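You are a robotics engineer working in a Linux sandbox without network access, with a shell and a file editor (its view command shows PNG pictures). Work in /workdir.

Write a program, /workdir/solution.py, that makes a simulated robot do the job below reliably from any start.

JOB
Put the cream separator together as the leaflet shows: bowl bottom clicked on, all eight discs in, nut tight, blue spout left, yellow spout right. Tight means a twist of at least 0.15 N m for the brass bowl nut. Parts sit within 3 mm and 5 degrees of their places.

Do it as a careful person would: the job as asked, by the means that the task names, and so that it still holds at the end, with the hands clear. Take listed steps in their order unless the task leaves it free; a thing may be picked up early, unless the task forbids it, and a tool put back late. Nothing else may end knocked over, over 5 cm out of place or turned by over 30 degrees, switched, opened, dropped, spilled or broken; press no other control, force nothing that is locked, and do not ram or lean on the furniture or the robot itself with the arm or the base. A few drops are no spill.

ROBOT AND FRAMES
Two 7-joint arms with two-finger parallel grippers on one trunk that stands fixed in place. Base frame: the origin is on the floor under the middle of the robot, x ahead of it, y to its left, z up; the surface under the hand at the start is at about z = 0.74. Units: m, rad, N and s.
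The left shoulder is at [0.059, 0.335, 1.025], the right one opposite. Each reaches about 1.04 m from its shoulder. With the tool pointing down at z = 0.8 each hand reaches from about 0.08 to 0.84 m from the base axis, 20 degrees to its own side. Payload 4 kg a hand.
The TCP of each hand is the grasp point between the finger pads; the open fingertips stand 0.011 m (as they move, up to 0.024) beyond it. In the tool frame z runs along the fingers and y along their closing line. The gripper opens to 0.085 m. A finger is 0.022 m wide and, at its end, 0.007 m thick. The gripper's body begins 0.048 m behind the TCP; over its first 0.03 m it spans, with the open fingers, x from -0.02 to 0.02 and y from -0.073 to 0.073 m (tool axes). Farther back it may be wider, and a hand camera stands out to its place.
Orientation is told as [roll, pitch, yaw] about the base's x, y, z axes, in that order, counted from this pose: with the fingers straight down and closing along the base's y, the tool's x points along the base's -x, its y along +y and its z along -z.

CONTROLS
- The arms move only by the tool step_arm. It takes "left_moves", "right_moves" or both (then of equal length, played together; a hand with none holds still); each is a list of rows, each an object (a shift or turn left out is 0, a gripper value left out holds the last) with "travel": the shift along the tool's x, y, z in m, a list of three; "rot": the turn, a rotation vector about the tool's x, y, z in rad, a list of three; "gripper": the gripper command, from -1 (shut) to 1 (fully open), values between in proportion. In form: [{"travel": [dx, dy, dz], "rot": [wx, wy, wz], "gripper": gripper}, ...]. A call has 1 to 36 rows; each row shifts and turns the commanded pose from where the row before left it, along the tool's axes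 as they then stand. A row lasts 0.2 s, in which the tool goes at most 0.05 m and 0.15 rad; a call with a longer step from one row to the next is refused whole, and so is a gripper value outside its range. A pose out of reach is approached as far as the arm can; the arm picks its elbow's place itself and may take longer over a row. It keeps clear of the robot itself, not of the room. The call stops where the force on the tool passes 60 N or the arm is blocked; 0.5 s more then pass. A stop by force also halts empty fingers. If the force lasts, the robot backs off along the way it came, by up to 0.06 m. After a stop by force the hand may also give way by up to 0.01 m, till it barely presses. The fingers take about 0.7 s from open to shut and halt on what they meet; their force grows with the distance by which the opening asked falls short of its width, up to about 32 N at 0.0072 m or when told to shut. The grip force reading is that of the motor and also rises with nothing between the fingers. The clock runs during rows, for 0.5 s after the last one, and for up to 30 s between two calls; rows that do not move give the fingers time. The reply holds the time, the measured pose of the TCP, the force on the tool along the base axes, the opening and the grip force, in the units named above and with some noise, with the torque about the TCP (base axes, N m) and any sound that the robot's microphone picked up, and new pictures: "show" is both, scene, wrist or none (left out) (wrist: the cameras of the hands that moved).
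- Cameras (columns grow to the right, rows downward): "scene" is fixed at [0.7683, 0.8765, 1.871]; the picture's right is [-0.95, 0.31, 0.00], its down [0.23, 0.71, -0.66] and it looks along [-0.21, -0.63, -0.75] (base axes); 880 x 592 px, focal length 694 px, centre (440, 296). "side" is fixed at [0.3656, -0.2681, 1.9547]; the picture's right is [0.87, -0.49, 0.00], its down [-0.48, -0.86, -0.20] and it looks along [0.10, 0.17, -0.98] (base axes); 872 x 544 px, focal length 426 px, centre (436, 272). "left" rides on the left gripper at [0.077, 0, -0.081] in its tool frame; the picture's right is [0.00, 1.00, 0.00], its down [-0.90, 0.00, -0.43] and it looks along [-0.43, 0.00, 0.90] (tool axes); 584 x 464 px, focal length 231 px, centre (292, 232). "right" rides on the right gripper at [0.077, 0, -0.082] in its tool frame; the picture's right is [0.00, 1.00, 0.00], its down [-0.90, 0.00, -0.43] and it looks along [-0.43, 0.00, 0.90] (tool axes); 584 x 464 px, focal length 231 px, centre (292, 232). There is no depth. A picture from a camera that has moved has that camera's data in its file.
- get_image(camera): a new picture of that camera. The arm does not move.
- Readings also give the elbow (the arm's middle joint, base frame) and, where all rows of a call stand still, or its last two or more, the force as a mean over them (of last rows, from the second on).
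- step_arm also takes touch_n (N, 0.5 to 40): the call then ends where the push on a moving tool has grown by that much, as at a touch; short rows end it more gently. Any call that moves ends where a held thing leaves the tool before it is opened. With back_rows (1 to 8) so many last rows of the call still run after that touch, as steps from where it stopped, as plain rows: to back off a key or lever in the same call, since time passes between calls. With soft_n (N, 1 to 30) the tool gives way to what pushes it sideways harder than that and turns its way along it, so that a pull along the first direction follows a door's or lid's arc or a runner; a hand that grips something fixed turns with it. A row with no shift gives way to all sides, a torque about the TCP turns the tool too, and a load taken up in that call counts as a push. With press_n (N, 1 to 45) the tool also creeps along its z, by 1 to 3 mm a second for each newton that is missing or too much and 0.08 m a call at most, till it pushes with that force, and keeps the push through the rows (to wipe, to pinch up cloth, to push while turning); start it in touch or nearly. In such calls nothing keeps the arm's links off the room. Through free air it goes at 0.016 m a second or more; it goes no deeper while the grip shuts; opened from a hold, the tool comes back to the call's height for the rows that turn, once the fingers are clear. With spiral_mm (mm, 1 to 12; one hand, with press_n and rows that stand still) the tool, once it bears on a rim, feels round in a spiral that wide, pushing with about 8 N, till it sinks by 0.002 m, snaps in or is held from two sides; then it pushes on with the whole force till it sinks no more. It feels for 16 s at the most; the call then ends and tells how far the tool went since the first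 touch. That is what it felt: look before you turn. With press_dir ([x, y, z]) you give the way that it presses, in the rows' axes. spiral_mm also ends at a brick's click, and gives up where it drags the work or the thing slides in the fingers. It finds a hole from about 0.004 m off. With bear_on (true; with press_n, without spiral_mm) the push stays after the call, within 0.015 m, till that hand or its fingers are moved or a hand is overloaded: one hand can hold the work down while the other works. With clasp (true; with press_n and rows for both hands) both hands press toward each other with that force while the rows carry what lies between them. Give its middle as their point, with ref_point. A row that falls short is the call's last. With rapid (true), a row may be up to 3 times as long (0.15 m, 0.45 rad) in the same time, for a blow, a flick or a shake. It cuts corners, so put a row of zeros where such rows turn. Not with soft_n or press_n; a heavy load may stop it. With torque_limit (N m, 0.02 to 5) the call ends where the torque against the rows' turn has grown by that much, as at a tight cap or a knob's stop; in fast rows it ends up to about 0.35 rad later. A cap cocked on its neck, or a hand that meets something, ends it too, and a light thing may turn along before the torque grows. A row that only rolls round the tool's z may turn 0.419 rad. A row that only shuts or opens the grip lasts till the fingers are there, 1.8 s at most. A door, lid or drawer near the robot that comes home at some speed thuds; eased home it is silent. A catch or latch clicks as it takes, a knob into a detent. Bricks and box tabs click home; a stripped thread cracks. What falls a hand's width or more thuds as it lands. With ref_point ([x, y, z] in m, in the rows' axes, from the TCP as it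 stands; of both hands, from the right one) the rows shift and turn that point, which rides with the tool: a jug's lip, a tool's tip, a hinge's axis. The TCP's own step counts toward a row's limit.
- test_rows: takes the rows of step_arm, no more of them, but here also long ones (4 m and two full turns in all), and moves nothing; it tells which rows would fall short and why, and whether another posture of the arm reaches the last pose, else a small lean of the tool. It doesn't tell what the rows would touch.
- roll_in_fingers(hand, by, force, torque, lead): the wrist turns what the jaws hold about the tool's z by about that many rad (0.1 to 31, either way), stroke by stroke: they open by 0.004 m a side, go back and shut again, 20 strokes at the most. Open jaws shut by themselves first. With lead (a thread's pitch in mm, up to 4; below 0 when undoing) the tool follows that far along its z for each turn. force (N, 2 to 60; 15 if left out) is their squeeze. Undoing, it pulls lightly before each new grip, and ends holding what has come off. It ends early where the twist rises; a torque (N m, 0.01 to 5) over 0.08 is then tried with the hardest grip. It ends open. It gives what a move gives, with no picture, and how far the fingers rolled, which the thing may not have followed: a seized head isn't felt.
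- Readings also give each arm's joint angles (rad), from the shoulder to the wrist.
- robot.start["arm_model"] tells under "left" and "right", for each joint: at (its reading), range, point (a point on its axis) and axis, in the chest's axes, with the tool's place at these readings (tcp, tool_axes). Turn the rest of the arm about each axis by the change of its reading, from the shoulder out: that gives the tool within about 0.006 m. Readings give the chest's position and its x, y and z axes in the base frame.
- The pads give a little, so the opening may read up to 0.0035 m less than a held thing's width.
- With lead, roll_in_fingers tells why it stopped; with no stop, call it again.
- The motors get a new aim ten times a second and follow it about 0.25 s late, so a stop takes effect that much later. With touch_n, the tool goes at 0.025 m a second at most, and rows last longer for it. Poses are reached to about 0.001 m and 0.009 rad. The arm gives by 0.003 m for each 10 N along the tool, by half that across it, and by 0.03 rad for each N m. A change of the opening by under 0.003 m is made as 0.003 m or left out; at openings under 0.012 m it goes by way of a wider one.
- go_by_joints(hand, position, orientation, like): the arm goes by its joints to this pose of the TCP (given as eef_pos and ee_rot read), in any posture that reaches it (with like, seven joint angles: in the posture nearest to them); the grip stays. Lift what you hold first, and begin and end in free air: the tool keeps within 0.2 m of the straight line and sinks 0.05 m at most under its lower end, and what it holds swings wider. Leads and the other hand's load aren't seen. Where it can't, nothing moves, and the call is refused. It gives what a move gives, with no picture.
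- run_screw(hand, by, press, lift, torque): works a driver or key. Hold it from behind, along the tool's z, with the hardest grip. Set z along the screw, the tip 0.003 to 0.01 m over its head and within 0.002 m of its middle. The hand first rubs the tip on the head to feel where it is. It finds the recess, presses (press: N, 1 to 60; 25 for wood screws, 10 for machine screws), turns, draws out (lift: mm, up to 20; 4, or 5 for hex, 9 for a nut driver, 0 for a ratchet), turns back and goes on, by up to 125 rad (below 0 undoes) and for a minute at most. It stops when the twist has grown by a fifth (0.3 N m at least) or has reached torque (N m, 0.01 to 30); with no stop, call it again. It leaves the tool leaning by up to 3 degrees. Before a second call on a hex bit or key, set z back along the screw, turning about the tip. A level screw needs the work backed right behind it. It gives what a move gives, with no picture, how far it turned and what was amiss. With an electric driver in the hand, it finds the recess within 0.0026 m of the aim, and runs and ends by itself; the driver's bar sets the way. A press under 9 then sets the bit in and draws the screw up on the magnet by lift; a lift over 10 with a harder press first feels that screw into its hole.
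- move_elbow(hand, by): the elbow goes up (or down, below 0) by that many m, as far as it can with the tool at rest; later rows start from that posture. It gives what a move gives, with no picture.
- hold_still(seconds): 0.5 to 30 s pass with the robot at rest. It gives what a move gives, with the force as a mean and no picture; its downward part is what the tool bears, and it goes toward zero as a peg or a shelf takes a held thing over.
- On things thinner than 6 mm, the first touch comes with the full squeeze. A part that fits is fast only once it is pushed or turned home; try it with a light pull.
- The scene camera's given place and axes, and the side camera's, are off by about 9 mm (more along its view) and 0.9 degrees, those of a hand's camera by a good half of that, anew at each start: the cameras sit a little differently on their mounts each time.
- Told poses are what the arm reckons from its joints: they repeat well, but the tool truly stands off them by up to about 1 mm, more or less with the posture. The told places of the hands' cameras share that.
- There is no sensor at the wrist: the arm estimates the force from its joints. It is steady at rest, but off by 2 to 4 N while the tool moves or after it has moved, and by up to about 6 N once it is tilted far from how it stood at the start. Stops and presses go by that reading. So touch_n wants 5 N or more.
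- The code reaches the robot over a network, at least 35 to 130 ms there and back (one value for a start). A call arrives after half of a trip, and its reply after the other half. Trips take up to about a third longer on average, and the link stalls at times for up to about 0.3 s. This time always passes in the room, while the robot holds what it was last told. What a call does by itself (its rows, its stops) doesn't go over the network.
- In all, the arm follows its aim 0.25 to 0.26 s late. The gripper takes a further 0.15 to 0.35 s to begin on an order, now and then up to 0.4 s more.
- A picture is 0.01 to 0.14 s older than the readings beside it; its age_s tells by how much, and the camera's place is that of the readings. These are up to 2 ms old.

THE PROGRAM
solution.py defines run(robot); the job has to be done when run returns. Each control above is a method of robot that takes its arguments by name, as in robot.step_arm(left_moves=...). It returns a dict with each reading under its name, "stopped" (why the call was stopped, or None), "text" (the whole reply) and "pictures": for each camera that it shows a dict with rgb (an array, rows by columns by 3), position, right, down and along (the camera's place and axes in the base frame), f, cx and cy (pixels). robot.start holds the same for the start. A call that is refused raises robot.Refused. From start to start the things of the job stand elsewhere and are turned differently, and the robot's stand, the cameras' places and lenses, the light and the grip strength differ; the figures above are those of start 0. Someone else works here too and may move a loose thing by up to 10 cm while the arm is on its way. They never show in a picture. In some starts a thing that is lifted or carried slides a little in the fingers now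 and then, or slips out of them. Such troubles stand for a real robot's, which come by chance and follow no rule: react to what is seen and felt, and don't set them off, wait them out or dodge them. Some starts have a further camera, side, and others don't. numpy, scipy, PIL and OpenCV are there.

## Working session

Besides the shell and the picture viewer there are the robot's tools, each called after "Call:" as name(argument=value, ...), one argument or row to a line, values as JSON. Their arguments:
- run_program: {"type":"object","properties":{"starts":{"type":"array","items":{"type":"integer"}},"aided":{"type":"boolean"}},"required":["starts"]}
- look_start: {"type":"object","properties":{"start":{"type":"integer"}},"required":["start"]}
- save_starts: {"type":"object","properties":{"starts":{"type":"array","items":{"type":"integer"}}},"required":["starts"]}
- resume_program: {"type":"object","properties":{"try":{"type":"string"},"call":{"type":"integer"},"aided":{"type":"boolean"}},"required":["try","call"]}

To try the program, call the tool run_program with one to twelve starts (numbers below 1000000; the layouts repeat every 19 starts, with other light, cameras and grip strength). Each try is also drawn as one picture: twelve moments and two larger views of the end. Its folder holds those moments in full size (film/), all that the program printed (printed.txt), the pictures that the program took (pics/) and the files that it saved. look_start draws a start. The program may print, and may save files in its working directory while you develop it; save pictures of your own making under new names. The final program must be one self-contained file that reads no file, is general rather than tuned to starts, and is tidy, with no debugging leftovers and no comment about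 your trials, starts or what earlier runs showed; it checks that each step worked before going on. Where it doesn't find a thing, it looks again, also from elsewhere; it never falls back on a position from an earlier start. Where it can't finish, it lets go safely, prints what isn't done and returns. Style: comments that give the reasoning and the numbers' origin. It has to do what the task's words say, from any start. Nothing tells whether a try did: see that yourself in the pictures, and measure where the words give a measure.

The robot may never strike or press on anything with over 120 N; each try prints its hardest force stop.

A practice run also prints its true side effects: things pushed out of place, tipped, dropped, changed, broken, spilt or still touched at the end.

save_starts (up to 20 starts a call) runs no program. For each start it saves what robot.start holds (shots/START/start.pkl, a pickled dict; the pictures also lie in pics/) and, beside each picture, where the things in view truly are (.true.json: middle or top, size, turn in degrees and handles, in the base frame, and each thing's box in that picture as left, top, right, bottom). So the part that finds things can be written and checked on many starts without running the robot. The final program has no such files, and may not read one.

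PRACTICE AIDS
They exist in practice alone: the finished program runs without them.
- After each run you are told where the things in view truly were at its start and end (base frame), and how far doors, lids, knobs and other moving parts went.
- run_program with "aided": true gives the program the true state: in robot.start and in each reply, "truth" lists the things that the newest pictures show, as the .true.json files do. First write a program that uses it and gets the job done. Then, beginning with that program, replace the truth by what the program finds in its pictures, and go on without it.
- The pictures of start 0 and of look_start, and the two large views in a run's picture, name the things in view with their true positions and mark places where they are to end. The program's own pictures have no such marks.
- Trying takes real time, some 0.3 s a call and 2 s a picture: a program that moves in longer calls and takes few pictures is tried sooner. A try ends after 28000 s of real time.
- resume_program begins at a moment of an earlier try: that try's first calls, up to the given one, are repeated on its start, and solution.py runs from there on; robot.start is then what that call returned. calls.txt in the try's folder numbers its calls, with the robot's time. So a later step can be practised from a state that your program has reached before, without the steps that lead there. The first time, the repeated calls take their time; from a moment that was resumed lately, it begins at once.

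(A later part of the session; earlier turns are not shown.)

```bash
cd /workdir; cat src/3_*.py src/4_*.py
```

```text
# ---------------------------------------------------------------------------------------------
# Seeing
# ---------------------------------------------------------------------------------------------

TRUST = 0.25  # weight of an edge point that is a pixel off; low, as neighbours share their errors
FEW = 20  # points added to each count, which discounts the fit of what is barely in view


def finger_reach(opening):
    """How far the fingertips stand beyond the TCP. They swing on links 57 mm long."""
    return (24.3 - 57.15) * MM + np.sqrt((57.15 * MM) ** 2 - (opening / 2 - 5 * MM) ** 2)


def finger_pieces(opening):
    """The convex pieces of the gripper: half their width along x, and their section in y and z."""
    gap, tip = opening / 2 / MM, finger_reach(opening) / MM
    pad = [(gap, tip), (gap + 7, tip), (gap + 13, tip - 38), (gap, tip - 38)]
    heel = [(gap + 2, tip - 38), (gap + 14, tip - 36), (gap + 31, tip - 47), (gap + 29, tip - 56),
            (gap + 2, tip - 48)]
    inner_link = [(gap + 2, tip - 43), (gap + 12, tip - 39), (20, -72), (7, -72)]
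    outer_link = [(gap + 32, tip - 48), (gap + 20, tip - 48), (30, -72), (gap / 2 + 50, -72)]
    palm = [(0, -60), (25, -60), (38, -72), (0, -72)]
    return [(half * MM, np.array(section) * [side * MM, MM]) for side in (-1, 1) for half, section
            in ((11, pad), (14, heel), (20, inner_link), (14, outer_link), (27, palm))]


def ramp(value, none, full):
    return np.clip((value - none) / (full - none), 0, 1)


def paints(red, blue, light):
    """How well colours fit each paint, from 0 to 1.

    The arguments are the logarithms of red to green, blue to green and brightness, less the same
    of the brown table top; that takes out the camera's cast and the light. The ramps lie between
    the ranges that were measured on the things and on the top.
    """
    grey = ramp(blue - red, 0.1, 0.22) * ramp(red, -0.45, -0.3)
    return {"table": ramp(np.hypot(red, blue), 0.12, 0.07) * ramp(abs(light), 0.9, 0.6),
            "steel": grey * ramp(light, -1.1, -0.7),
            "white": grey * ramp(light, 0.1, 0.55),
            "red": ramp(red, 0.12, 0.3) * ramp(blue, -0.5, -0.3),
            "blue": ramp(blue, 0.3, 0.45) * ramp(red, -0.25, -0.4),
            "yellow": ramp(blue, -0.1, -0.25) * ramp(red, 0.25, 0.12),
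            "green": ramp(red, -0.3, -0.5) * ramp(blue, 0.3, 0.15),
            "wood": ramp(light, 0.3, 0.55) * ramp(blue, 0.12, 0.04) * ramp(red, 0.15, 0.05),
            "black": grey * ramp(light, -0.2, -0.55)}


PAINTS = {name: number for number, name in enumerate(paints(0, 0, 0))}


class View:
    """A picture of a hand's camera, made ready for finding things."""

    def __init__(self, picture, hand):
        axes = np.c_[picture["right"], picture["down"], picture["along"]]
        self.told = frame(Rotation.from_matrix(axes).as_matrix(), picture["position"])
        if hand.camera is None:
            hand.camera = inverse(hand.measured) @ self.told
        self.hand, self.tool, self.opening = hand, self.told @ inverse(hand.camera), hand.opening
        self.focal = picture["f"]
        self.centre = np.array([picture["cx"], picture["cy"]]) - 0.5  # counted in pixels' middles
        self.size = np.array(picture["rgb"].shape[1::-1])

        image = cv2.GaussianBlur(np.float32(picture["rgb"]), (0, 0), 0.7)
        dx, dy = (cv2.Sobel(image, cv2.CV_32F, *way, scale=1 / 8) for way in ((1, 0), (0, 1)))
        # The doubled angle of each edge, as a vector whose length is near 1 where it is distinct.
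        doubled = np.dstack([(dx * dx - dy * dy).sum(2), (2 * dx * dy).sum(2)]) \
            / ((dx * dx + dy * dy).sum(2, keepdims=True) + 6 ** 2)
        self.sharp, self.soft = np.float16(doubled), np.float16(cv2.GaussianBlur(doubled, (0, 0), 2))
        self.image = np.uint8(image + 0.5)
        self.mask_fingers()

    @cached_property
    def paints(self):
        """How well each pixel fits each paint, from 0 to 255."""
        logs = np.log(np.float32(np.dstack([self.image, self.image.mean(2)])) + 6)
        tones = np.dstack([logs[..., 0] - logs[..., 1], logs[..., 2] - logs[..., 1], logs[..., 3]])
        # In front of the robot, most of what is seen is the table's top.
        pixels, _ = self.project(lattice(np.arange(0.42, 0.75, 0.01), spread(0.5, 0.01), [TABLE]))
        pixels = pixels[self.read(self.free, pixels)]
        if self.hand.brown is None or len(pixels) > 300:
            self.hand.brown = np.median(self.read(tones, pixels), 0)
        tones -= self.hand.brown
        # Its sheen changes slowly over the picture, so each pixel is set against the top near it.
        top = np.float32(self.free & (abs(tones) < (0.1, 0.1, 0.5)).all(2))[..., None]
        sums = cv2.blur(np.dstack([tones * top, top]), (121, 121))
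        tones -= sums[..., :3] / (sums[..., 3:] + 0.03)
        return np.dstack([np.uint8(255 * fit) for fit in paints(*np.moveaxis(tones, 2, 0)).values()])

    def mask_fingers(self):
        """Mark as free what shows the room rather than the gripper or the picture's border."""
        covered = np.zeros(self.size[::-1], np.uint8)
        for half, section in finger_pieces(self.opening):
            corners = np.array([(x, y, z) for x in (-half, half) for y, z in section])
            pixels, _ = self.project(moved(self.tool, corners))
            cv2.fillConvexPoly(covered, cv2.convexHull(pixels.round().astype(np.int32)), 1)
        self.free = np.cumsum(cv2.dilate(covered, np.ones((7, 7))), 0) == 0  # the hand rises from below
        self.free[[0, 1, -2, -1]] = self.free[:, [0, 1, -2, -1]] = False

    @property
    def pose(self):
        return self.told @ self.hand.mount

    @property
    def eye(self):
        return place(self.pose)

    def project(self, points):
        local = (points - self.eye) @ self.pose[:3, :3]
        depth = np.maximum(local[..., 2], 5 * MM)
        return local[..., :2] / depth[..., None] * self.focal + self.centre, depth

    def read(self, image, pixels):
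        index = np.clip(pixels + 0.5, 0, self.size - 1).astype(np.int32)
        return image.reshape(-1, *image.shape[2:]).take(index[..., 1] * self.size[0] + index[..., 0], 0)

    def visible(self, points, directions, things):
        """The points of lines that the things don't hide, and the lines' normals in the picture."""
        keep = self.read(self.free, self.project(points)[0])
        for thing in things:
            keep[keep] = ~thing.hides(points[keep], self.eye)
        points, directions = points[keep], directions[keep]
        along = unit(self.project(points + 0.1 * MM * directions)[0] - self.project(points)[0])
        return points, along[:, ::-1] * [1, -1]

    def lines(self, thing, others=(), gap=4):
        """The thing's visible lines, a point every so many pixels."""
        gap = gap * norm(thing.middle - self.eye) / self.focal
        return self.visible(*thing.lines(self.eye, gap), [thing, *others])

    def agreement(self, pixels, normals, soft=False):
        """For each point, 1 on a distinct edge that runs its way, -1 across one, 0 on none."""
        (x, y), edges = np.float32(normals.T), self.read(self.soft if soft else self.sharp, pixels)
        return edges[..., 0] * (x * x - y * y) + edges[..., 1] * (2 * x * y)

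    def slide(self, points, normals, reach):
        """As edges(), but all points move as one: no line can then be taken for its neighbour."""
        slides, pixels = lattice(spread(reach, 1), spread(reach, 1)), self.project(points)[0]
        scores = np.concatenate([self.agreement(pixels + some[:, None], normals).sum(1) for some in batches(slides)])
        distinct = scores.max() > 0.35 * (len(points) + FEW)
        return normals @ slides[scores.argmax()], np.full(len(points), float(distinct))

    def edges(self, points, normals, reach):
        """How far along each normal (pixels) the nearest distinct edge lies, and its weight."""
        steps = spread(reach + 1, 0.25)
        pixels = (self.project(points)[0][:, None] + steps[:, None] * normals[:, None]).astype(np.float32)
        samples = cv2.remap(np.float32(self.image), pixels, None, cv2.INTER_CUBIC)
        slope, steps = norm(samples[:, 4:] - samples[:, :-4]), steps[3:-3]
        before, here, after = slope[:, :-2], slope[:, 1:-1], slope[:, 2:]
        merit = (here >= before) * (here > after) * here / (here + 20) * np.exp(-(steps / reach) ** 2)
        best = np.arange(len(points)), merit.argmax(1)
        bend = np.minimum(before[best] - 2 * here[best] + after[best], -1e-6)
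        offset = steps[best[1]] + np.clip(0.125 * (before[best] - after[best]) / bend, -0.25, 0.25)
        return offset, (merit[best] > 0) * here[best] ** 2 / (here[best] ** 2 + 15 ** 2)

    def band(self, points, normals):
        """As edges(), but for the middle of a red band within 9 mm."""
        pixels, depths = self.project(points)
        steps = np.outer(self.focal / depths, spread(9 * MM, 0.25 * MM))
        pixels = pixels[:, None] + steps[..., None] * normals[:, None]
        red = self.read(self.paints, pixels)[..., PAINTS["red"]] / 255
        whole = self.read(self.free, pixels).all(1) & (red.mean(1) > 0.12)
        return (red * steps).sum(1) / (red.sum(1) + 1e-6), 1.0 * whole

    def misses(self, thing, others, reach):
        """Points on the thing, their normals, how far along these they are seen, and how surely."""
        if thing.kind is RING:  # its edges lie too close together to be told apart
            points, directions = Turned.ring(*RING.solids[0].corners.mean(0), 2 * MM)
            points, directions = moved(thing.pose, points), directions @ thing.pose[:3, :3].T
            points, normals = self.visible(points, directions, others)
            return points, normals, *self.band(points, normals)
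        points, normals = self.lines(thing, others)
        if len(points) < 8:
            return points, normals, np.zeros(len(points)), np.zeros(len(points))
        return points, normals, *(self.slide if reach > 3 else self.edges)(points, normals, reach)


def adjust(things, views, freedom, others=(), reaches=(3, 2, 1.5, 1.5), about=None, hand=None):
    """Move the things till their lines lie on the edges in the views (Gauss-Newton).

    freedom says how far a thing may be off, along and about the x, y and z of the frame "about";
    without one, those of the base, at the thing's middle. reaches tell for each round how many
    pixels away an edge is sought. With a hand, the mount of its camera is found too.
    """
    spreads = np.r_[np.tile(freedom, len(things)), [4 * MM] * 3, [0.6 * DEG] * 3] + 1e-9
    if hand is None:
        spreads[-6:] = 1e-9
    total = np.zeros(len(spreads))
    pivots = [frame(origin=thing.middle) if about is None else about for thing in things]
    for reach in reaches:
        matrix, vector = np.diag(spreads ** -2), -total / spreads ** 2
        for (number, thing), view in product(enumerate(things), views):
            points, normals, offsets, weights = view.misses(thing, without(others, thing), reach)
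            weights = TRUST * weights / (1 + (offsets / (0.35 * reach)) ** 2)
            pixels, depths = view.project(points)
            axes, pivot = view.pose[:3, :3], pivots[number]
            sway = (normals * (pixels - view.centre)).sum(1)
            slopes = np.c_[normals * view.focal, -sway] / depths[:, None] @ axes.T
            rows = np.c_[slopes @ pivot[:3, :3], np.cross(points - place(pivot), slopes) @ pivot[:3, :3],
                         -slopes @ axes, -np.cross(points - view.eye, slopes) @ axes]
            index = np.r_[6 * number:6 * number + 6, -6:0]
            matrix[np.ix_(index, index)] += rows.T @ (rows * weights[:, None])
            vector[index] += rows.T @ (weights * offsets)
        step = spreads * np.linalg.solve(matrix * np.outer(spreads, spreads), vector * spreads)
        total += step
        for thing, pivot, own in zip(things, pivots, step.reshape(-1, 6)):
            thing.pose = pivot @ motion(own) @ inverse(pivot) @ thing.pose
        if hand is not None:
            hand.mount = hand.mount @ motion(step[-6:])


# ---------------------------------------------------------------------------------------------
# Finding
# ---------------------------------------------------------------------------------------------

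FAINT = 0.25  # the least fit that bears out a belief
SURE = 0.42  # the least fit of a thing that counts as seen
PLAIN = 0.62  # and the fit from which there is no need to look further


def fits(thing, views, others, motions=np.eye(4)[None], soft=False):
    """How well the thing fits after each motion: about 0.7 where it is, under 0.4 where it is not."""
    total, count = np.zeros(len(motions)), FEW
    for view in views:
        points, normals = view.lines(thing, others, gap=max(4, thing.kind.bound / (12 * MM)))
        for some in batches(np.arange(len(motions))):
            pixels, _ = view.project(moved(motions[some], points))
            total[some] += (view.agreement(pixels, normals, soft) * view.read(view.free, pixels)).sum(1)
        count += len(points)
    return total / count


def match(thing, views, others, motions=np.eye(4)[None], soft=False):
    """Leave the thing in the motion where it fits best, and tell how well."""
    scores = fits(thing, views, others, motions, soft)
    thing.pose = motions[scores.argmax()] @ thing.pose
    return scores.max()


def refit(thing, views, others, about, ranges, freedom):
    """Find the thing near its believed pose, and tell how well it fits.

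    The ranges are shifts along and turns about the x, y and z of the frame "about". The believed
    pose and the best few of those are adjusted; the farther one ends, the better it has to fit.
    """
    motions = about @ motion(lattice(*ranges)) @ inverse(about)
    scores = fits(thing, views, others, motions, soft=True).reshape([len(each) for each in ranges])
    peaks = np.flatnonzero(scores == maximum_filter(scores, 3))
    trials = []
    for start in (np.eye(4), *motions[peaks[np.argsort(-scores.flat[peaks])[:6]]]):
        trial = replace(thing, pose=start @ thing.pose)
        adjust([trial], views, freedom, others, (3 if trials else 5, 3, 2, 1.5, 1.5), about)
        fit = match(trial, views, others)
        doubt = 0.15 * ramp(norm(trial.skin - thing.skin).max(), 0.5 * MM, 5 * MM)
        trials.append((fit - doubt, fit, trial.pose))
    _, fit, thing.pose = max(trials, key=lambda trial: trial[0])
    return fit


def slides(thing, reach, step):
    """Motions over the table, with turns where they show."""
    x, y, arc = lattice(spread(reach, step), spread(reach, step), spread(reach * thing.aimed, step)).T
    return shift(x, y) @ shift(*thing.middle) @ spin(arc / thing.kind.bound) @ shift(*-thing.middle)


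def fit_of(thing, views, others):
    """How well the thing fits where it is. A spout is first turned to where its pipe is seen,
    which is too small a share of the whole to be found with it; without the pipe it doesn't fit."""
    if thing.kind.span < 360:
        return match(thing, views, others)
    kind, trials = replace(thing.kind, solids=thing.kind.solids[:1]), []
    for pose in thing.pose @ spin(spread(30 if thing.fitted else 180, 6) * DEG):
        alone, turns = Thing(kind, pose), pose @ spin(spread(3, 1) * DEG) @ inverse(pose)
        trials.append((match(alone, views, [replace(thing, pose=pose), *others], turns), alone.pose))
    fit, pose = max(trials, key=lambda pair: pair[0])
    if fit < FAINT:
        return fit
    thing.pose = pose
    return match(thing, views, others)


def hanging(disc, views, others):
    """The first disc as it hangs with one edge on the ring, if it does. It then tilts about its neck,
    by so little that a free fit takes the ring's edge for its own; so both states are tried outright."""
    neck = disc.pose @ shift(z=24 * MM)
    tilted = raised(neck, 1.2 * MM) @ spin(np.arange(12) * 30 * DEG) @ pitch(4.7 * DEG) @ inverse(neck)
    trials = [replace(disc, pose=change @ disc.pose) for change in (np.eye(4), *tilted)]
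    scores = np.array([np.mean([fits(trial, [view], others, slides(disc, 1.2 * MM, 0.3 * MM)).max() for view in views])
                       for trial in trials])
    return trials[scores.argmax()] if scores.max() > scores[0] + 0.015 else None


def settle(thing, views, others):
    """Fit the thing flat on the table, or propped on something where several views show that.
    Tell how well it fits."""
    spin_freedom, others = 5 * DEG * thing.aimed, without(others, thing)
    adjust([thing], views, [3 * MM, 3 * MM, 0, 0, 0, spin_freedom], others)
    if len(views) > 1:
        free, flat = replace(thing, propped=True), match(thing, views, others)
        freedom = [3 * MM, 3 * MM, 5 * MM, 8 * DEG, 8 * DEG, spin_freedom]
        if flat < PLAIN and thing.kind.paint != "wood" and thing.kind is not LEAFLET:
            ranges = [spread(12 * MM, 4 * MM)] * 2 + [np.arange(-4, 29, 4) * MM] + [spread(36 * DEG, 9 * DEG)] * 2
            refit(free, views[:3], others, frame(origin=thing.middle), ranges + [[0]], freedom)
        adjust([free], views, freedom, others, (3, 3, 2, 1.5))
        better = thing.kind is RING or match(free, views, others) > flat + 0.05
        if thing.propped or (better and (free.skin - thing.skin)[:, 2].max() > 3.5 * MM):
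            thing.pose, thing.propped = free.pose, True
    return fit_of(thing, views, others)


def locate(thing, views, others):
    """Settle the thing by close views, within a finger's width of where it is believed to be; one
    that has strayed, either way up. Tell how well it fits."""
    trials = [replace(thing)]
    if thing.strayed and not (thing.lies or thing.propped or thing.kind.two_way):
        trials.append(replace(thing, pose=thing.pose @ shift(z=thing.kind.height) @ pitch(np.pi)))
    for trial in trials:
        if not trial.propped:
            match(trial, views, others, slides(trial, 9 * MM, 1.5 * MM), soft=True)
    fit, best = max(((settle(trial, views, others), trial) for trial in trials), key=lambda pair: pair[0])
    thing.pose, thing.propped = best.pose, best.propped
    return fit


def best_views(thing, views, count=5):
    """The views that show the most of the thing, and the largest."""
    def worth(view):
        pixels, depths = view.project(thing.skin[::5])
        return np.mean(view.read(view.free, pixels)) ** 2 / norm(thing.middle - view.eye)

    return [view for view in sorted(views, key=worth, reverse=True)[:count] if worth(view) > 0]


class Colours:
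    """The paints that the views agree on in the space over the table, cell by cell."""

    CELL = 6 * MM

    def __init__(self, views):
        # The space spans what the arms reach, up to the top of the highest part.
        xs, ys, heights = (np.arange(*span, self.CELL) for span in ((0.1, 1.15), (-0.9, 0.9), (0, 0.115)))
        self.floor, layers = lattice(xs, ys, [TABLE]).reshape(len(xs), len(ys), 3), []
        for height in heights:
            cells, total, weights = self.floor + height * UP, 0, 1e-6
            for view in views:
                pixels, _ = view.project(cells)
                weight = np.float32(view.read(view.free, pixels) / norm(cells - view.eye) ** 2)[..., None]
                total, weights = total + view.read(view.paints, pixels) * weight, weights + weight
            layers.append(np.uint8(total / weights))
        self.cells = np.moveaxis(np.array(layers), 3, 0).copy()

    def paint(self, name, layer=0):
        return self.cells[PAINTS[name], layer] / np.float32(255)

    def table(self):
        """The corners of the table's top: the rectangle round the largest brown patch."""
        brown = cv2.morphologyEx(np.uint8(self.paint("table") > 0.6), cv2.MORPH_OPEN, np.ones((3, 3)))
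        _, labels, sizes, _ = cv2.connectedComponentsWithStats(brown)
        patch = self.floor[labels == 1 + sizes[1:, cv2.CC_STAT_AREA].argmax(), :2]
        return cv2.boxPoints(cv2.minAreaRect(patch.astype(np.float32)))

    def vote(self, kind, pose):
        """For each spot, how much of the kind's paint lies on it there, with bare table round it."""
        cells = np.round((moved(pose, kind.skin) - TABLE * UP) / self.CELL).astype(int)
        cells = cells[cells[:, 2] < self.cells.shape[1]]
        size = abs(cells[:, :2]).max() + 4
        covered = np.zeros((2 * size + 1, 2 * size + 1), np.uint8)
        covered[cells[:, 0] + size, cells[:, 1] + size] = 1
        halo = np.float32(cv2.dilate(covered, np.ones((7, 7))) - cv2.dilate(covered, np.ones((3, 3))))
        sample = np.random.default_rng(0).permutation(cells)[:150]
        on = sum(np.roll(self.paint(kind.paint, max(z, 0)), (-x, -y), (0, 1)) for x, y, z in sample) / len(sample)
        return on * (0.2 + cv2.filter2D(self.paint("table"), -1, halo / halo.sum()))

    def guesses(self, kind, rest, table):
        """The poses on the table that the colours speak for, the likeliest first."""
        span = 360 if Thing(kind, rest).lies else kind.span
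        poses = spin(spread(span / 2, 10) * DEG) @ rest
        votes = np.array([self.vote(kind, pose) for pose in poses])
        best = votes.max(0)
        peaks = np.argwhere((best == maximum_filter(best, 7)) & (best > 0.08))
        peaks = sorted(map(tuple, peaks), key=lambda cell: -best[cell])
        return [shift(*self.floor[cell][:2]) @ poses[votes[:, cell[0], cell[1]].argmax()]
                for cell in peaks if inside(table, self.floor[cell]) > -20 * MM]


def inside(outline, point):
    """How far the point lies inside the outline; below 0 outside."""
    return cv2.pointPolygonTest(outline, (float(point[0]), float(point[1])), True)


def find(wanted, views, known, table, fallen=False):
    """Search the views for the wanted kinds beside the known things; strike those found off the list.

    The colours give guesses and the edges judge them. Each round takes the best ones, which
    leaves fewer false guesses for the next. Unless they may have fallen, things are taken to
    stand upright till the last round.
    """
    colours, found = Colours(views) if wanted else None, []
    for upright, least, tries in ((not fallen, 0.55, 4), (not fallen, 0.5, 8), (False, SURE, 12)):
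        scored = []
        for kind in dict.fromkeys(wanted):
            for rest in kind.rests()[:1 if upright else None]:
                guesses = (Thing(kind, pose) for pose in colours.guesses(kind, rest, table))
                guesses = (guess for guess in guesses if not any(map(guess.overlaps, known + found)))
                for guess in islice(guesses, tries + 2 * wanted.count(kind)):
                    seen, step = best_views(guess, views), max(3 * MM, kind.bound / 40)
                    for reach in (5 * step, 3 * step):
                        match(guess, seen[:3], known + found, slides(guess, reach, step), soft=True)
                    scored.append((match(guess, seen, known + found, slides(guess, step, step / 3)), guess))
        # From afar, a flat part looks much the same upside down; upright is likelier.
        for score, guess in sorted(scored, key=lambda pair: 0.04 * (tilt(pair[1].pose) > DEG) - pair[0]):
            if score > least and guess.kind in wanted and not any(map(guess.overlaps, known + found)):
                wanted.remove(guess.kind)
                found.append(guess)
    return found
```

```bash
cd /workdir; cat src/5_*.py
```

```text
# ---------------------------------------------------------------------------------------------
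# Arms
# ---------------------------------------------------------------------------------------------

DOWN = np.diag([1.0, -1.0, -1.0, 1.0])  # the tool with its fingers down and its camera ahead
TOLD_ZERO = np.diag([-1.0, 1.0, -1.0])  # the tool's axes at roll, pitch and yaw 0
UPPER_ARM, FOREARM, WRIST_TO_TCP = 0.4208, 0.3143, 0.3095  # from the robot's arm model


def posture(origin, facing, lean=0.0):
    """A tool pose whose camera stands out toward the bearing "facing"; a lean puts it on top."""
    return frame(origin=origin) @ spin(facing) @ pitch(-lean) @ DOWN


def lean_and_facing(pose):
    lean = swing(-UP, axis(pose))
    return lean, heading(turn(-lean) @ pose)


def raised(pose, height):
    return shift(z=height) @ pose


def rows_between(poses):
    return [{"travel": place(step).tolist(), "rot": rotation_vector(step).tolist()}
            for step in inverse(poses[:-1]) @ poses[1:]]


@lru_cache(None)
def hand_skin(opening):
    """Points over the hand up to the wrist, and what share of a margin each needs: fingertips none."""
    points = [(x, *(corner + share * side)) for half, section in finger_pieces(opening)
              for corner, side in zip(section, np.roll(section, -1, 0) - section)
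              for share in np.arange(0, 1, 1 / np.ceil(norm(side) / (7 * MM)))
              for x in np.linspace(-half, half, 4)]
    body = Turned([(0, 0), (47, 0), (47, 290), (0, 290)], shift(z=-362 * MM))
    knuckles = Block((28, 124 + 0.15 * opening / MM, 34), shift(z=-83 * MM))
    camera = Block((80, 56, 95), shift(72 * MM, 0, -112 * MM))
    palm = lattice(spread(20 * MM, 10 * MM), spread(20 * MM, 10 * MM), [-48 * MM])
    points = np.vstack([points, palm] + [moved(solid.pose, solid.skin(20 * MM)) for solid in (body, knuckles, camera)])
    return points, ramp(points[:, 2], -30 * MM, -72 * MM)


class Hand:
    """One arm with its gripper and camera."""

    def __init__(self, robot, readings, side):
        self.robot, self.readings, self.side = robot, readings, side
        self.sign = 1 if side == "left" else -1
        self.shoulder = np.array([0.06, 0.332 * self.sign, 1.0248])
        self.home = posture((0.33, 0.52 * self.sign, 1.10), 0.0)  # clear of the other arm's work
        self.camera = self.brown = None  # the camera's told place on the tool; its table colour
        self.mount = np.eye(4)  # how the camera truly sits, from its told place
        self.load = self.grip = self.taken_at = None  # the thing in the fingers, how they have it, from where
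        self.heard = ""  # the sounds during this hand's moves
        self.pose = self.measured  # where the tool is aimed

    def reading(self, name):
        return np.array(self.readings[f"{self.side}_{name}"])

    @property
    def measured(self):
        axes = Rotation.from_euler("xyz", self.reading("ee_rot")).as_matrix() @ TOLD_ZERO
        return frame(axes, self.reading("eef_pos"))

    @property
    def opening(self):
        return float(self.reading("opening"))

    @property
    def twisted(self):
        """Whether the shoulder or the wrist has flipped over, as each may when it passes through
        its straight position. The wrist tells that only while the fingers point down."""
        joints = abs(self.reading("joint angles"))
        return joints[0] > 1.9 or joints[2] > 1.6 or (joints[4] > 1.5 and tilt(self.pose @ DOWN) < 35 * DEG)

    def shut_on(self, grip):
        """Whether the opening fits the grip. The pads give, so it may read 3.5 mm less."""
        return max(grip.width - 3.6 * MM, 0.5 * MM) < self.opening < grip.width + 4 * MM

    def wrist(self, poses):
        """Where the wrist is, from the shoulder."""
        return place(poses) - WRIST_TO_TCP * axis(poses) - self.shoulder

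    def bearing(self, pose):
        return np.arctan2(*self.wrist(pose)[1::-1])

    def strain(self, poses):
        """How awkward each pose is for the arm with its elbow up: 0 at ease, infinite past a limit."""
        wrist = self.wrist(poses)
        stretch, outward = norm(wrist)[..., None], unit(wrist)
        along = (UPPER_ARM ** 2 - FOREARM ** 2 + stretch ** 2) / (2 * stretch)
        upward = unit(UP - outward * outward[..., 2:])
        elbow = along * outward + np.sqrt(np.maximum(UPPER_ARM ** 2 - along ** 2, 0)) * upward
        bend = np.arccos(np.clip((unit(wrist - elbow) * axis(poses)).sum(-1), -1, 1))
        facing = np.arctan2(poses[..., 1, 0] + poses[..., 0, 1], poses[..., 0, 0] - poses[..., 1, 1])
        twist = wrap(facing - np.arctan2(wrist[..., 1], wrist[..., 0]))
        # The joints allow a stretch of 0.243 to 0.735 m, a bend of 2.04 and a twist of 3.05 rad.
        shares = np.array([ramp(stretch[..., 0], 0.66, 0.722), ramp(stretch[..., 0], 0.34, 0.255),
                           ramp(bend, 1.7, 2.0), ramp(abs(twist), 0.5, 2.7),
                           ramp(norm((wrist + self.shoulder)[..., :2]), 0.36, 0.2)])
        return np.where(shares.max(0) < 1, (shares ** 2).sum(0), np.inf)

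    def reaches(self, poses):
        """Whether the poses come within the arm's limits and stay there."""
        within = np.isfinite(self.strain(poses))
        return within[within.argmax():].all()

    def path(self, goals, step=0.04, start=None):
        """The poses, a row apart, from the start through the goals; the last joint isn't overwound."""
        poses = [self.pose if start is None else start]
        lean, facing = lean_and_facing(poses[0])
        twist = wrap(facing - self.bearing(poses[0]))
        if start is None and abs(twist) > 2.4:  # only the joint tells which way round it is wound
            wound = -self.sign * self.reading("joint angles")[6]
            twist = wound + wrap(twist - wound)
        facing = self.bearing(poses[0]) + twist
        for goal in goals:
            new_lean, new_facing = lean_and_facing(goal)
            spun = wrap(new_facing - facing)
            if abs(spun) > 0.3:
                spun = self.bearing(goal) + wrap(new_facing - self.bearing(goal)) - facing
            origin, travel = place(poses[-1]), place(goal) - place(poses[-1])
            count = int(max(norm(travel) / step, (norm(new_lean - lean) + abs(spun)) / 0.14)) + 1
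            shares = np.arange(1, count + 1)[:, None] / count
            poses += list(frame(origin=origin + shares * travel) @ turn(lean + shares * (new_lean - lean))
                          @ spin(facing + shares[:, 0] * spun) @ DOWN)
            lean, facing = new_lean, facing + spun
        return np.array(poses)

    def note(self, reply, aim=None):
        """Take in a reply, and give the reason for its stop.

        The arm hunts round its aim by half a millimetre. So the aim is reckoned from the rows,
        and gives way to the reading only as far as the two differ by more than that.
        """
        self.readings.update(reply)
        self.pose = self.measured
        if aim is not None and not reply["stopped"]:
            gap = place(aim) - place(self.pose)
            self.pose = shift(*gap * 0.75 * ramp(norm(gap), 3 * MM, MM)) @ self.pose
        self.heard += "".join(line for line in reply["text"].split("\n") if line.startswith("heard"))
        if self.load is not None:
            self.load.pose = self.pose @ inverse(self.grip.pose)
        return reply["stopped"] or ""

    def call(self, control, aim=None, **arguments):
        try:
            return self.note(getattr(self.robot, control)(**arguments), aim)
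        except self.robot.Refused as refusal:
            raise Trouble(f"{control} was refused: {refusal}") from None

    def step(self, rows, **options):
        aim = self.pose
        for row in rows:
            aim = aim @ motion(np.r_[row.get("travel", (0, 0, 0)), row.get("rot", (0, 0, 0))])
        stop = self.call("step_arm", aim, **{self.side + "_moves": rows}, **options)
        if "left the tool" in stop or (stop and not options):
            raise Trouble(stop)
        return stop

    def glide(self, *goals, step=0.04, **options):
        """Go through the goals; with touch_n, tell whether something was met on the way."""
        for _ in range(2):  # after a push, the arm's give makes the first go end short
            rows, poses = [], self.path(goals, step)
            for row, pose in zip(rows_between(poses), poses[1:]):
                # The arm lags, and without a still row it would cut the corner at a goal.
                rows += [row, {}] if any(np.allclose(pose, goal) for goal in goals) else [row]
            for first in range(0, len(rows), 36):
                stop = self.step(rows[first:first + 36], **options)
                if "as was asked" in stop:
                    return True
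                if stop:
                    raise Trouble(stop)
            if norm(place(self.pose) - place(goals[-1])) < 5 * MM:
                return False
            goals = goals[-1:]
        raise Trouble(f"the {self.side} arm fell short")

    def hit(self, goal):
        """Go to a near goal, and take out what is left of the way."""
        for _ in range(3):
            self.glide(goal, step=0.02)
            error = inverse(goal) @ self.pose
            if norm(place(error)) < 0.3 * MM and norm(rotation_vector(error)) < 0.3 * DEG:
                break

    def can_follow(self, goals):
        poses = self.path(goals)
        poses = poses[np.unique(np.linspace(0, len(poses) - 1, 37).round().astype(int))]
        try:
            return "fall short" not in self.robot.test_rows(**{self.side + "_moves": rows_between(poses)})["text"]
        except self.robot.Refused:
            return False

    def set_jaws(self, opening):
        if abs(opening - self.opening) > 2 * MM or not opening:
            self.step([{"gripper": float(np.clip(opening / 0.0425 - 1, -1, 1))}])

    def unfold(self):
        """Go home by the joints, into the posture with the elbow up that strain() reckons with."""
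        angles = [-0.61, 0.04, 0.0, 1.65, 0.0, 1.46, 0.61]
        try:
            self.call("go_by_joints", hand=self.side, position=place(self.home).tolist(),
                      orientation=[0.0, 0.0, np.pi], like=angles)
        except Trouble:
            self.glide(self.home)

    def look(self):
        return View(self.robot.get_image(camera=self.side)["pictures"][self.side], self)
```

```bash
cd /workdir; cat src/6_*.py
```

```text
# ---------------------------------------------------------------------------------------------
# Grips and seats
# ---------------------------------------------------------------------------------------------

@dataclass(eq=False)
class Grip:
    pose: np.ndarray  # of the tool, in the part's frame
    width: float  # of what lies between the pads
    gap: float  # the opening for coming and going
    cost: float = 0.0
    rough: bool = False  # good only for putting the part on the table

    @property
    def slack(self):
        """The opening for letting go in the seat, where there is little room. The gripper gets to
        one under 12 mm only by way of a wider one."""
        return min(self.gap, max(self.width + 8 * MM, 12.5 * MM))


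def grips(width, gap, height, leans, radius=0, flare=0, depth=0, inset=0, climb=0, cost=0):
    """The grips on one place of a part, best lean first (mm and degrees).

    The pads close across the axis, or on a wall at the radius that may flare outward. They meet the
    part at the height, and their ends reach past that by the depth. Where a leaning pad's lower
    corner would hit something, the pad touches nearer to that corner by the inset, or higher by up
    to the climb.
    """
    found = []
    for (rank, lean), side in product(enumerate(leans), (-1, 1) if radius else (1,)):
        wall = shift(0, side * radius * MM, (height + climb * np.sin(lean * DEG)) * MM) \
            @ turn([-side * flare * DEG, 0, 0])
        for way in (1, -1) if lean else (1,):
            pads = shift(way * inset * (lean > 0) * MM, 0, depth * MM - finger_reach(width * MM))
            more = 0.3 * rank + (way < 0) * (lean / 45) ** 2  # the camera is best on top
            found.append(Grip(wall @ pitch(-way * lean * DEG) @ DOWN @ pads, width * MM, gap * MM, cost + more))
    return found


def turned_round(choices):
    """The grips all round a part whose turn matters, so that one grip means one turn."""
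    return [replace(grip, pose=spin(angle * DEG) @ grip.pose) for grip in choices for angle in range(0, 360, 20)]


GRIPS = {
    BOTTOM: grips(15.6, 30, 58, (0, 25, 50), depth=9) + grips(15.6, 30, 54, (90, 80, 70, 100, 60, 108), depth=9),
    # The ring's seat is so near the tube that an upright finger's linkage would hit the tube.
    RING: grips(5, 12, 1.5, (45, 55, 35), radius=34.5, inset=11),
    # The fingertips stand on a disc's shoulder. Far down the tube, only a lean keeps the palm off its end.
    DISC: grips(25.6, 40, 21, (0, 9, 15), climb=3) + grips(25.6, 40, 21, (33, 40), inset=10, climb=3, cost=0.7),
    TOP_DISC: grips(26, 40, 24, (0, 12, 25), climb=5),
    HOOD: grips(34, 48, 80, (0, 12, 25), climb=2),
    NUT: grips(29.4, 43, 1.5, (0, 15, 30), inset=6, climb=5),
    BLUE: turned_round(grips(3, 20, 84, (0, 15, 30), radius=56.5, depth=8)),
    YELLOW: turned_round(grips(3, 20, 25, (0, 15, 30), radius=56.5, depth=8)),
    CHAMBER: grips(3, 20, 32, (0, 15, 30), radius=56.5, depth=8),
    FLOAT: grips(15.6, 30, 14, (0, 15, 30), inset=6, climb=3),
    TANK: grips(2, 20, 55, (0, 15, 30), radius=68.5, flare=4.5, depth=10),
    PLUG: grips(21.6, 36, 70.5, (0, 15, 30, 45, 60, 85), depth=7),
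}
# A part that has fallen over or stands hemmed in is taken across its widest, from any side. One that
# is too wide for that is taken by its foot ring or its rim, with a lean that lets the wrist turn it over.
ANY_LEAN = range(30, 181, 10)
FOOT_GRIPS = grips(2.5, 14, 2.7, (60, 67, 74), radius=53.2, flare=180, depth=5, inset=11)
ROUGH_GRIPS = {kind: [replace(grip, cost=1.0, rough=True) for grip in choices] for kind, choices in {
    DISC: grips(62, 76, 1, ANY_LEAN, depth=8),
    TOP_DISC: grips(62, 76, 1, ANY_LEAN, depth=8),
    HOOD: grips(74, 85, 35, ANY_LEAN, depth=12),
    NUT: grips(29.6, 43, 5, ANY_LEAN, depth=6),
    BLUE: turned_round(grips(3, 20, 80, (45, 60), radius=56.5, depth=8, inset=8)
                       + grips(3, 20, 12, (40, 55), radius=47.5, flare=180, depth=8, inset=8)),
    YELLOW: turned_round(FOOT_GRIPS),
    CHAMBER: FOOT_GRIPS,
    FLOAT: grips(49.6, 63, 6, ANY_LEAN, depth=6),
    TANK: FOOT_GRIPS,
}.items()}

# A spout in its seat is turned by its pipe, from outside; the lean keeps the camera off the tank.
PIPE_GRIPS = {kind: Grip(posture(place(kind.solids[0].pose @ shift(z=43 * MM)), np.pi, 60 * DEG), 16.6 * MM, 40 * MM)
              for kind in (BLUE, YELLOW)}


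@dataclass
class Step:
    """A step of the leaflet. Heights are those of the part's foot over the table, in mm."""

    kind: Kind
    seat: float  # where it ends
    stop: float  # where the way down in the fingers ends
    press: float  # how much farther the hand is aimed, to make sure
    host: Kind = None  # what it sits on, if it does so loosely
    facing: float = 0.0  # degrees from ahead to the left, for a spout


# The first disc has only 1 mm of play in the ring, so it is led all the way down.
FIRST_DISC = Step(DISC, 77, 77.5, 0)
STEPS = [
    Step(BOTTOM, 67, 68, 2),  # it rests on its catch till it is pressed
    Step(RING, 75, 79.5, 2),  # the outer finger meets the bowl's rim
    FIRST_DISC,
    Step(DISC, 83, 87.5, 0),  # any lower, the tube's end would meet the palm of an upright hand
    *[Step(DISC, seat, seat, 2) for seat in range(89, 120, 6)],  # they stack 6 mm apart
    Step(TOP_DISC, 125, 125, 2),
    Step(HOOD, 80.5, 80.5, 2),
    Step(NUT, 169, 176.5, 2),  # it rests on the start of the thread
    # The rest sit loosely on each other, and a hand that still pressed would drag them as it opens.
    Step(BLUE, 60, 60, 0, BASE, facing=90),
    Step(YELLOW, 146, 146, 0, BLUE, facing=-90),
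    Step(CHAMBER, 172, 172, 0, YELLOW),
    Step(FLOAT, 184.5, 184.5, 0, CHAMBER),
    Step(TANK, 206, 206, 0, CHAMBER),
    Step(PLUG, 215, 215, 0, TANK),
]


# ---------------------------------------------------------------------------------------------
# Planning
# ---------------------------------------------------------------------------------------------

FAR = 20 * MM  # room beyond this makes no difference
LIFT = 35 * MM  # of the straight way up from a grip
MARGINS = 6 * MM, 1 * MM  # round the hand's body: as a rule, and where there is no other way
EASY = 3.5  # the cost of a leg up to which it is better than going by way of a stop


def room_among(things, points, needs=0.0):
    """The least room that the points have from the things, beyond what each needs."""
    needs = np.broadcast_to(needs, points.shape[:-1]).ravel()
    points, least = points.reshape(-1, 3), FAR
    points, needs = points[points[:, 2] < TABLE + 0.33], needs[points[:, 2] < TABLE + 0.33]
    for thing in things:
        near = ((points - thing.middle) ** 2).sum(1) < (thing.kind.bound + 1.5 * FAR) ** 2
        if near.any():
            least = min(least, (thing.distance(points[near]) - needs[near]).min())
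    return least


class Scene:
    """What is known of the table and the things on it, and the ways between them."""

    def __init__(self, table, things):
        self.table, self.things = table, things
        self.base = next(thing for thing in things if thing.kind is BASE)
        self.refused = []  # (hand, tool pose) where an arm was blocked or fell short
        self.margin = MARGINS[0]

    def but(self, thing):
        return without(self.things, thing)

    def fitted(self):
        return [thing for thing in self.things if thing.fitted]

    def loose(self, kind):
        return [thing for thing in self.things if thing.kind is kind and not thing.fitted]

    def top(self):
        """The height of the separator as far as it is built."""
        return max(thing.skin[:, 2].max() for thing in self.fitted())

    def seat(self, step, height):
        """The part's pose at a height. A loose one has 1.5 mm of play on its host; half of that
        is used to bring it nearer to the base's axis, so that offsets don't add up."""
        off = sum((self.offset(thing) for thing in self.fitted() if thing.kind is step.host), np.zeros(3))
        off -= unit(off) * min(norm(off), 0.7 * MM)
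        return shift(*(place(self.base.pose) + off)[:2], TABLE + height * MM) @ spin(step.facing * DEG)

    def offset(self, thing):
        """The level way from the base's axis to the thing's middle."""
        return (thing.middle - self.base.middle) * (1, 1, 0)

    def off_axis(self, thing):
        return norm(self.offset(thing))

    def lift(self, thing):
        """How far the thing has to go straight up to be free of the separator, or of the table."""
        floor = self.top() + 12 * MM if self.off_axis(thing) < 20 * MM else TABLE + LIFT
        return max(floor - thing.skin[:, 2].min(), 0.0)

    def hand_points(self, opening):
        points, shares = hand_skin(round(opening, 3))
        return points, self.margin * shares

    def room(self, tools, opening, load=None, grip=None):
        """The least room of the hand and its load at the tool poses, from the things and the wall."""
        points, needs = self.hand_points(opening)
        if grip is not None:
            carried = moved(inverse(grip.pose), load.kind.skin[::1 + len(load.kind.skin) // 500])
            points, needs = np.vstack([points, carried]), np.r_[needs, np.zeros(len(carried))]
        points = moved(tools, points)
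        wall = self.table[:, 0].max() + FAR - points[..., 0].max()  # one may stand behind the table
        return min(wall, room_among(self.but(load), points, needs))

    def strain(self, hand, tools):
        """The arm's strain, and more near the poses that it has refused."""
        strain = hand.strain(tools)
        for other, pose in self.refused:
            if other is hand:
                unlike = norm((tools - pose)[..., :3, :3].reshape(*strain.shape, 9)) \
                    + norm(place(tools) - place(pose)) / 0.25
                strain = strain + 4 * ramp(unlike, 0.9, 0.0)
        return strain

    def route(self, hand, start, goal, opening, load=None, grip=None, least_room=3 * MM):
        """The corners of the lowest way with good room: up, across and down. None if there is none."""
        heights = np.array([0, 20, 45, 75, 110, 150, 200, 260]) * MM

        def climbs(pose):
            """The heights over the pose that the hand gets to, and the room that it has there."""
            steps = np.arange(0, heights[-1] + MM, 15 * MM)
            free = [self.room(raised(pose, step), opening, load, grip) for step in steps]
            least = min(free[0], 4 * MM) - MM
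            within = np.isfinite(hand.strain(raised(pose, heights)))
            return [height for height, fine in zip(heights, within | ~within[0])
                    if fine and min(free[:int(height / (15 * MM)) + 1]) > max(least, 0) or not height]

        ways = [[raised(start, up), raised(goal, over)] for up, over in product(climbs(start), climbs(goal))]
        ways.sort(key=lambda way: 4 * max(pose[2, 3] for pose in way) + sum(pose[2, 3] for pose in way))
        # An arm that is stretched far gains height by drawing in; one near its shoulder goes round it.
        ways += [[first, frame(last[:3, :3], middle), last] for first, last in ways
                 for middle in [hand.shoulder + WRIST_TO_TCP * axis(last)
                                + 0.5 * unit(hand.wrist(first) + hand.wrist(last))]]
        rooms = []
        for way in ways:
            poses = hand.path(way[1:], 0.025, start=way[0])
            if hand.reaches(poses):
                rooms.append((self.room(poses, opening, load, grip), -len(rooms), way))
                if rooms[-1][0] > 10.5 * MM:
                    break
        if not rooms or max(rooms)[0] < least_room:
            return None
        corners = [start, *max(rooms)[2], goal]
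        return [pose for before, pose in zip(corners, corners[1:]) if not np.allclose(before, pose)] or [goal]

    def low_route(self, hand, goal):
        """A route that keeps the load just over the table as far as the separator, and rises there
        over a bare spot: should it slip, it doesn't fall far or bounce off. None if there is none."""
        load, there = hand.load, replace(hand.load, pose=goal @ inverse(hand.grip.pose))
        heights = [thing.skin[:, 2].min() - TABLE for thing in (load, there)]
        if not heights[0] < 2 * LIFT < heights[1] - LIFT or axis(load.pose) @ axis(there.pose) < 0.85:
            return None
        gaps, bearings = lattice(np.array([15, 45, 80]) * MM, np.arange(12) * 30 * DEG).T
        spots = place(self.base.pose @ spin(bearings) @ shift(BASE.radius + load.kind.radius + gaps))
        feet = frame(origin=spots - place(there.pose) + LIFT * UP) @ goal
        feet = feet[[inside(self.table, spot) > 0.12 and hand.strain(foot) < 2 for spot, foot in zip(spots, feet)]]
        costs = norm(place(feet) - place(hand.pose)) + 3 * norm((place(feet) - place(goal))[:, :2])
        ways = []
        for foot, cost in sorted(zip(feet, costs), key=lambda pair: pair[1]):
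            if len(ways) < 4 and self.room(foot, hand.opening, load, hand.grip) > 12 * MM:
                along, up = (self.route(hand, *ends, hand.opening, load, hand.grip, 8 * MM)
                             for ends in ((hand.pose, foot), (foot, goal)))
                if along and up:
                    ways.append((cost + 4 * max(pose[2, 3] - foot[2, 3] for pose in along), along + up))
        return min(ways, key=lambda pair: pair[0])[1] if ways else None

    def viewpoints(self, hand, thing, like, distance):
        """Poses from which the camera has the thing clear of the fingers, nearest to "like" first."""
        sight = np.array([-np.sin(18 * DEG), 0, np.cos(18 * DEG)])  # the fingertips begin at 35 degrees
        facings, leans, extras = lattice(np.arange(12) * 30 * DEG, np.array([-15, 0, 15, 30]) * DEG, [0, 0.06, 0.12]).T
        turned = posture(thing.middle, facings + lean_and_facing(like)[1], leans)
        tools = np.vstack([turned, [frame(like[:3, :3], thing.middle)]])
        extras = np.r_[extras, 0]
        tools = tools @ frame(origin=-place(hand.camera) - np.outer(distance + extras, sight))
        costs = self.strain(hand, tools) + 10 * extras + norm((tools - like)[:, :3, :3].reshape(-1, 9))
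        top = thing.skin[thing.skin[:, 2] >= thing.middle[2]][::5]
        for index in np.argsort(costs)[:np.isfinite(costs).sum()]:
            if self.room(tools[index], hand.opening) > 12 * MM:
                eye = place(tools[index] @ hand.camera)
                hidden = np.any([other.hides(top, eye) for other in self.but(thing) if not thing.fitted], 0)
                if np.mean(hidden) < 0.25:
                    yield tools[index]

    def free_spots(self, thing, count):
        """Roomy places on the table, apart from each other, that both arms may get to."""
        spots = lattice(np.arange(0.3, 0.75, 0.02), np.arange(-0.4, 0.41, 0.02), [TABLE])
        radius = thing.kind.bound if thing.lies else thing.kind.radius
        outlines = [other.footprint() for other in self.but(thing)]
        rooms = np.array([min(inside(self.table, spot), *(-inside(outline, spot) for outline in outlines))
                          for spot in spots]) - radius
        merits = np.minimum(rooms, 0.05) - 0.08 * norm(spots - (0.45, 0, TABLE)) \
            - 0.05 * ramp(norm(spots - place(self.base.pose)), 0.22, 0.12)  # the separator will grow
        merits[rooms < 10 * MM] = -np.inf
        chosen = []
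        while len(chosen) < count and np.isfinite(merits.max()):
            chosen.append(spots[merits.argmax()])
            merits[norm(spots - chosen[-1]) < 0.08] = -np.inf
        return chosen


@dataclass
class Leg:
    """One pick and place: the tool's poses at both ends, and how far it rises over the second."""

    cost: float
    hand: Hand
    grip: Grip
    start: np.ndarray
    end: np.ndarray
    hover: float
    rest: np.ndarray = None  # where the thing comes to rest on the table; none if it ends in the seat


class Planner:
    """Weighs the ways to get one thing into its seat."""

    def __init__(self, scene, thing, step):
        self.scene, self.thing, self.step = scene, thing, step
        self.seat = scene.seat(step, step.stop)
        self.fallen = tilt(thing.pose) > 40 * DEG
        self.known = {}

    def best_turn(self, hand, grip, pose, picking=False):
        """The cost and tool pose of the best turn of the grip about the thing at this pose."""
        key = hand, grip, pose.tobytes(), picking
            self.known[key] = min(self.turns(hand, grip, pose, picking), key=lambda pair: pair[0])

    def turns(self, hand, grip, pose, picking):
        yield np.inf, None
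        there, seated = Thing(self.thing.kind, pose), pose is self.seat
        if seated and there.kind is NUT and tilt(grip.pose @ DOWN) > 10 * DEG:
            return  # the wrist has to turn the nut about its axis
        angles = np.arange(0, 360, 360 if there.kind.span else 15) * DEG
        tools = pose @ spin(angles) @ grip.pose
        strains = self.scene.strain(hand, tools) / 2 \
            + self.scene.strain(hand, raised(tools, self.scene.lift(there))) / 2
        points, needs = self.scene.hand_points(grip.gap)
        best = np.inf
        for index in np.argsort(strains):
            if strains[index] >= best:
                break
            own = moved(tools[index], points)
            # What is held already may be let go a little over the table.
            if (own[:, 2] - needs).min() < TABLE + (-5 if grip is hand.grip else 0.5) * MM:
                continue
            # The hand comes straight down, past whatever of the thing overhangs the grip.
            way = own + np.arange(8, 81, 8)[:, None, None] * MM * UP
            if picking and (room_among([there], own, needs) <= 0 or room_among([there], way, needs) < 3 * MM):
                continue
            heights = np.array([4, 20, 50] if seated else [0, 15, 35]) * MM
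            room = self.scene.room(raised(tools[index], heights), grip.slack if seated else grip.gap, self.thing)
            if room > 0.7 * MM:
                cost = strains[index] + (1 if seated else 3) * ramp(room, 12 * MM, 0) ** 2
                best = min(best, cost)
                yield cost, tools[index]

    def legs(self, choices, start, goal):
        """The legs from one pose of the thing to another, cheapest first. No start: it is held."""
        found = []
        for hand, grip in choices:
            cost, first = (0.0, hand.pose) if start is None else self.best_turn(hand, grip, start, picking=True)
            if np.isfinite(cost):
                more, last = self.best_turn(hand, grip, goal)
                if np.isfinite(more):
                    hover = self.scene.lift(Thing(self.thing.kind, goal))
                    found.append(Leg(cost + more + grip.cost, hand, grip, first, last, hover))
        return sorted(found, key=lambda leg: leg.cost)

    def stops(self):
        """Where the thing may wait on the table for another grip: its pose when let go, and at rest."""
        kind, (upright, *others) = self.thing.kind, self.thing.kind.rests()
        pairs = [(upright, upright)]
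        if self.fallen:
            pairs += [(rest, rest) for rest in others if Thing(kind, rest).lies]
            # Let go on the edge of its foot, well short of the balance, it drops onto the foot.
            edge = shift(kind.skin[kind.skin[:, 2] < MM, 0].max())
            balance = np.arctan2(edge[0, 3], kind.skin[:, 2].mean())
            for angle, turned in product(np.arange(balance - 14 * DEG, 10 * DEG, -15 * DEG),
                                         spin(np.array([120, 180, 240] if kind.span else [0]) * DEG)):
                pairs.append((upright @ edge @ pitch(angle) @ inverse(edge) @ turned, upright @ turned))
        for spot in self.scene.free_spots(self.thing, 3 if kind.span or self.fallen else 6):
            for pose, rest in pairs:
                for angle in range(0, 360, 45 if tilt(pose) > DEG else 120 if kind.span else 360):
                    where = shift(*spot[:2]) @ spin(angle * DEG)
                    yield where @ pose, where @ rest

    def options(self, hands, holder=None, to_seat=True):
        """The next legs that lead to the seat, the best first."""
        kind = self.thing.kind
        choices, start = list(product(hands, GRIPS[kind] + ROUGH_GRIPS.get(kind, []))), self.thing.pose
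        if holder:
            choices, start = [(holder, holder.grip)], None
        direct = self.legs([choice for choice in choices if to_seat and not choice[1].rough], start, self.seat)
        easy = [leg for leg in direct if leg.cost < EASY]
        yield from easy[:6]
        others = direct[len(easy):][:4]
        onward = [choice for choice in product(hands, GRIPS[kind]) if np.isfinite(self.best_turn(*choice, self.seat)[0])]
        for stop, rest in self.stops():
            for leg in self.legs(choices, start, stop)[:2]:
                seconds = self.legs(onward, rest, self.seat)
                if seconds or holder or tilt(rest) < tilt(self.thing.pose) - 20 * DEG:
                    more = 1 + 3 * (tilt(stop) - tilt(rest)) + (seconds[0].cost if seconds else 20)
                    others.append(replace(leg, cost=leg.cost + more, rest=rest))
        yield from sorted(others, key=lambda leg: leg.cost)[:12]


def hemmed_in(scene, steps, hands):
    """Those of the steps whose parts would be hard to get at, once the parts before them are on."""
    future, found = Scene(scene.table, scene.things), []
    for step in steps:
        for thing in scene.loose(step.kind):
            planner = Planner(future, thing, step)
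            legs = planner.legs(product(hands, GRIPS[step.kind]), thing.pose, planner.seat)
            if future.off_axis(thing) < 0.17 and not (legs and legs[0].cost < EASY):
                found.append(step)
            future.things = future.but(thing) + [Thing(step.kind, planner.seat, fitted=True)]
    return found
```

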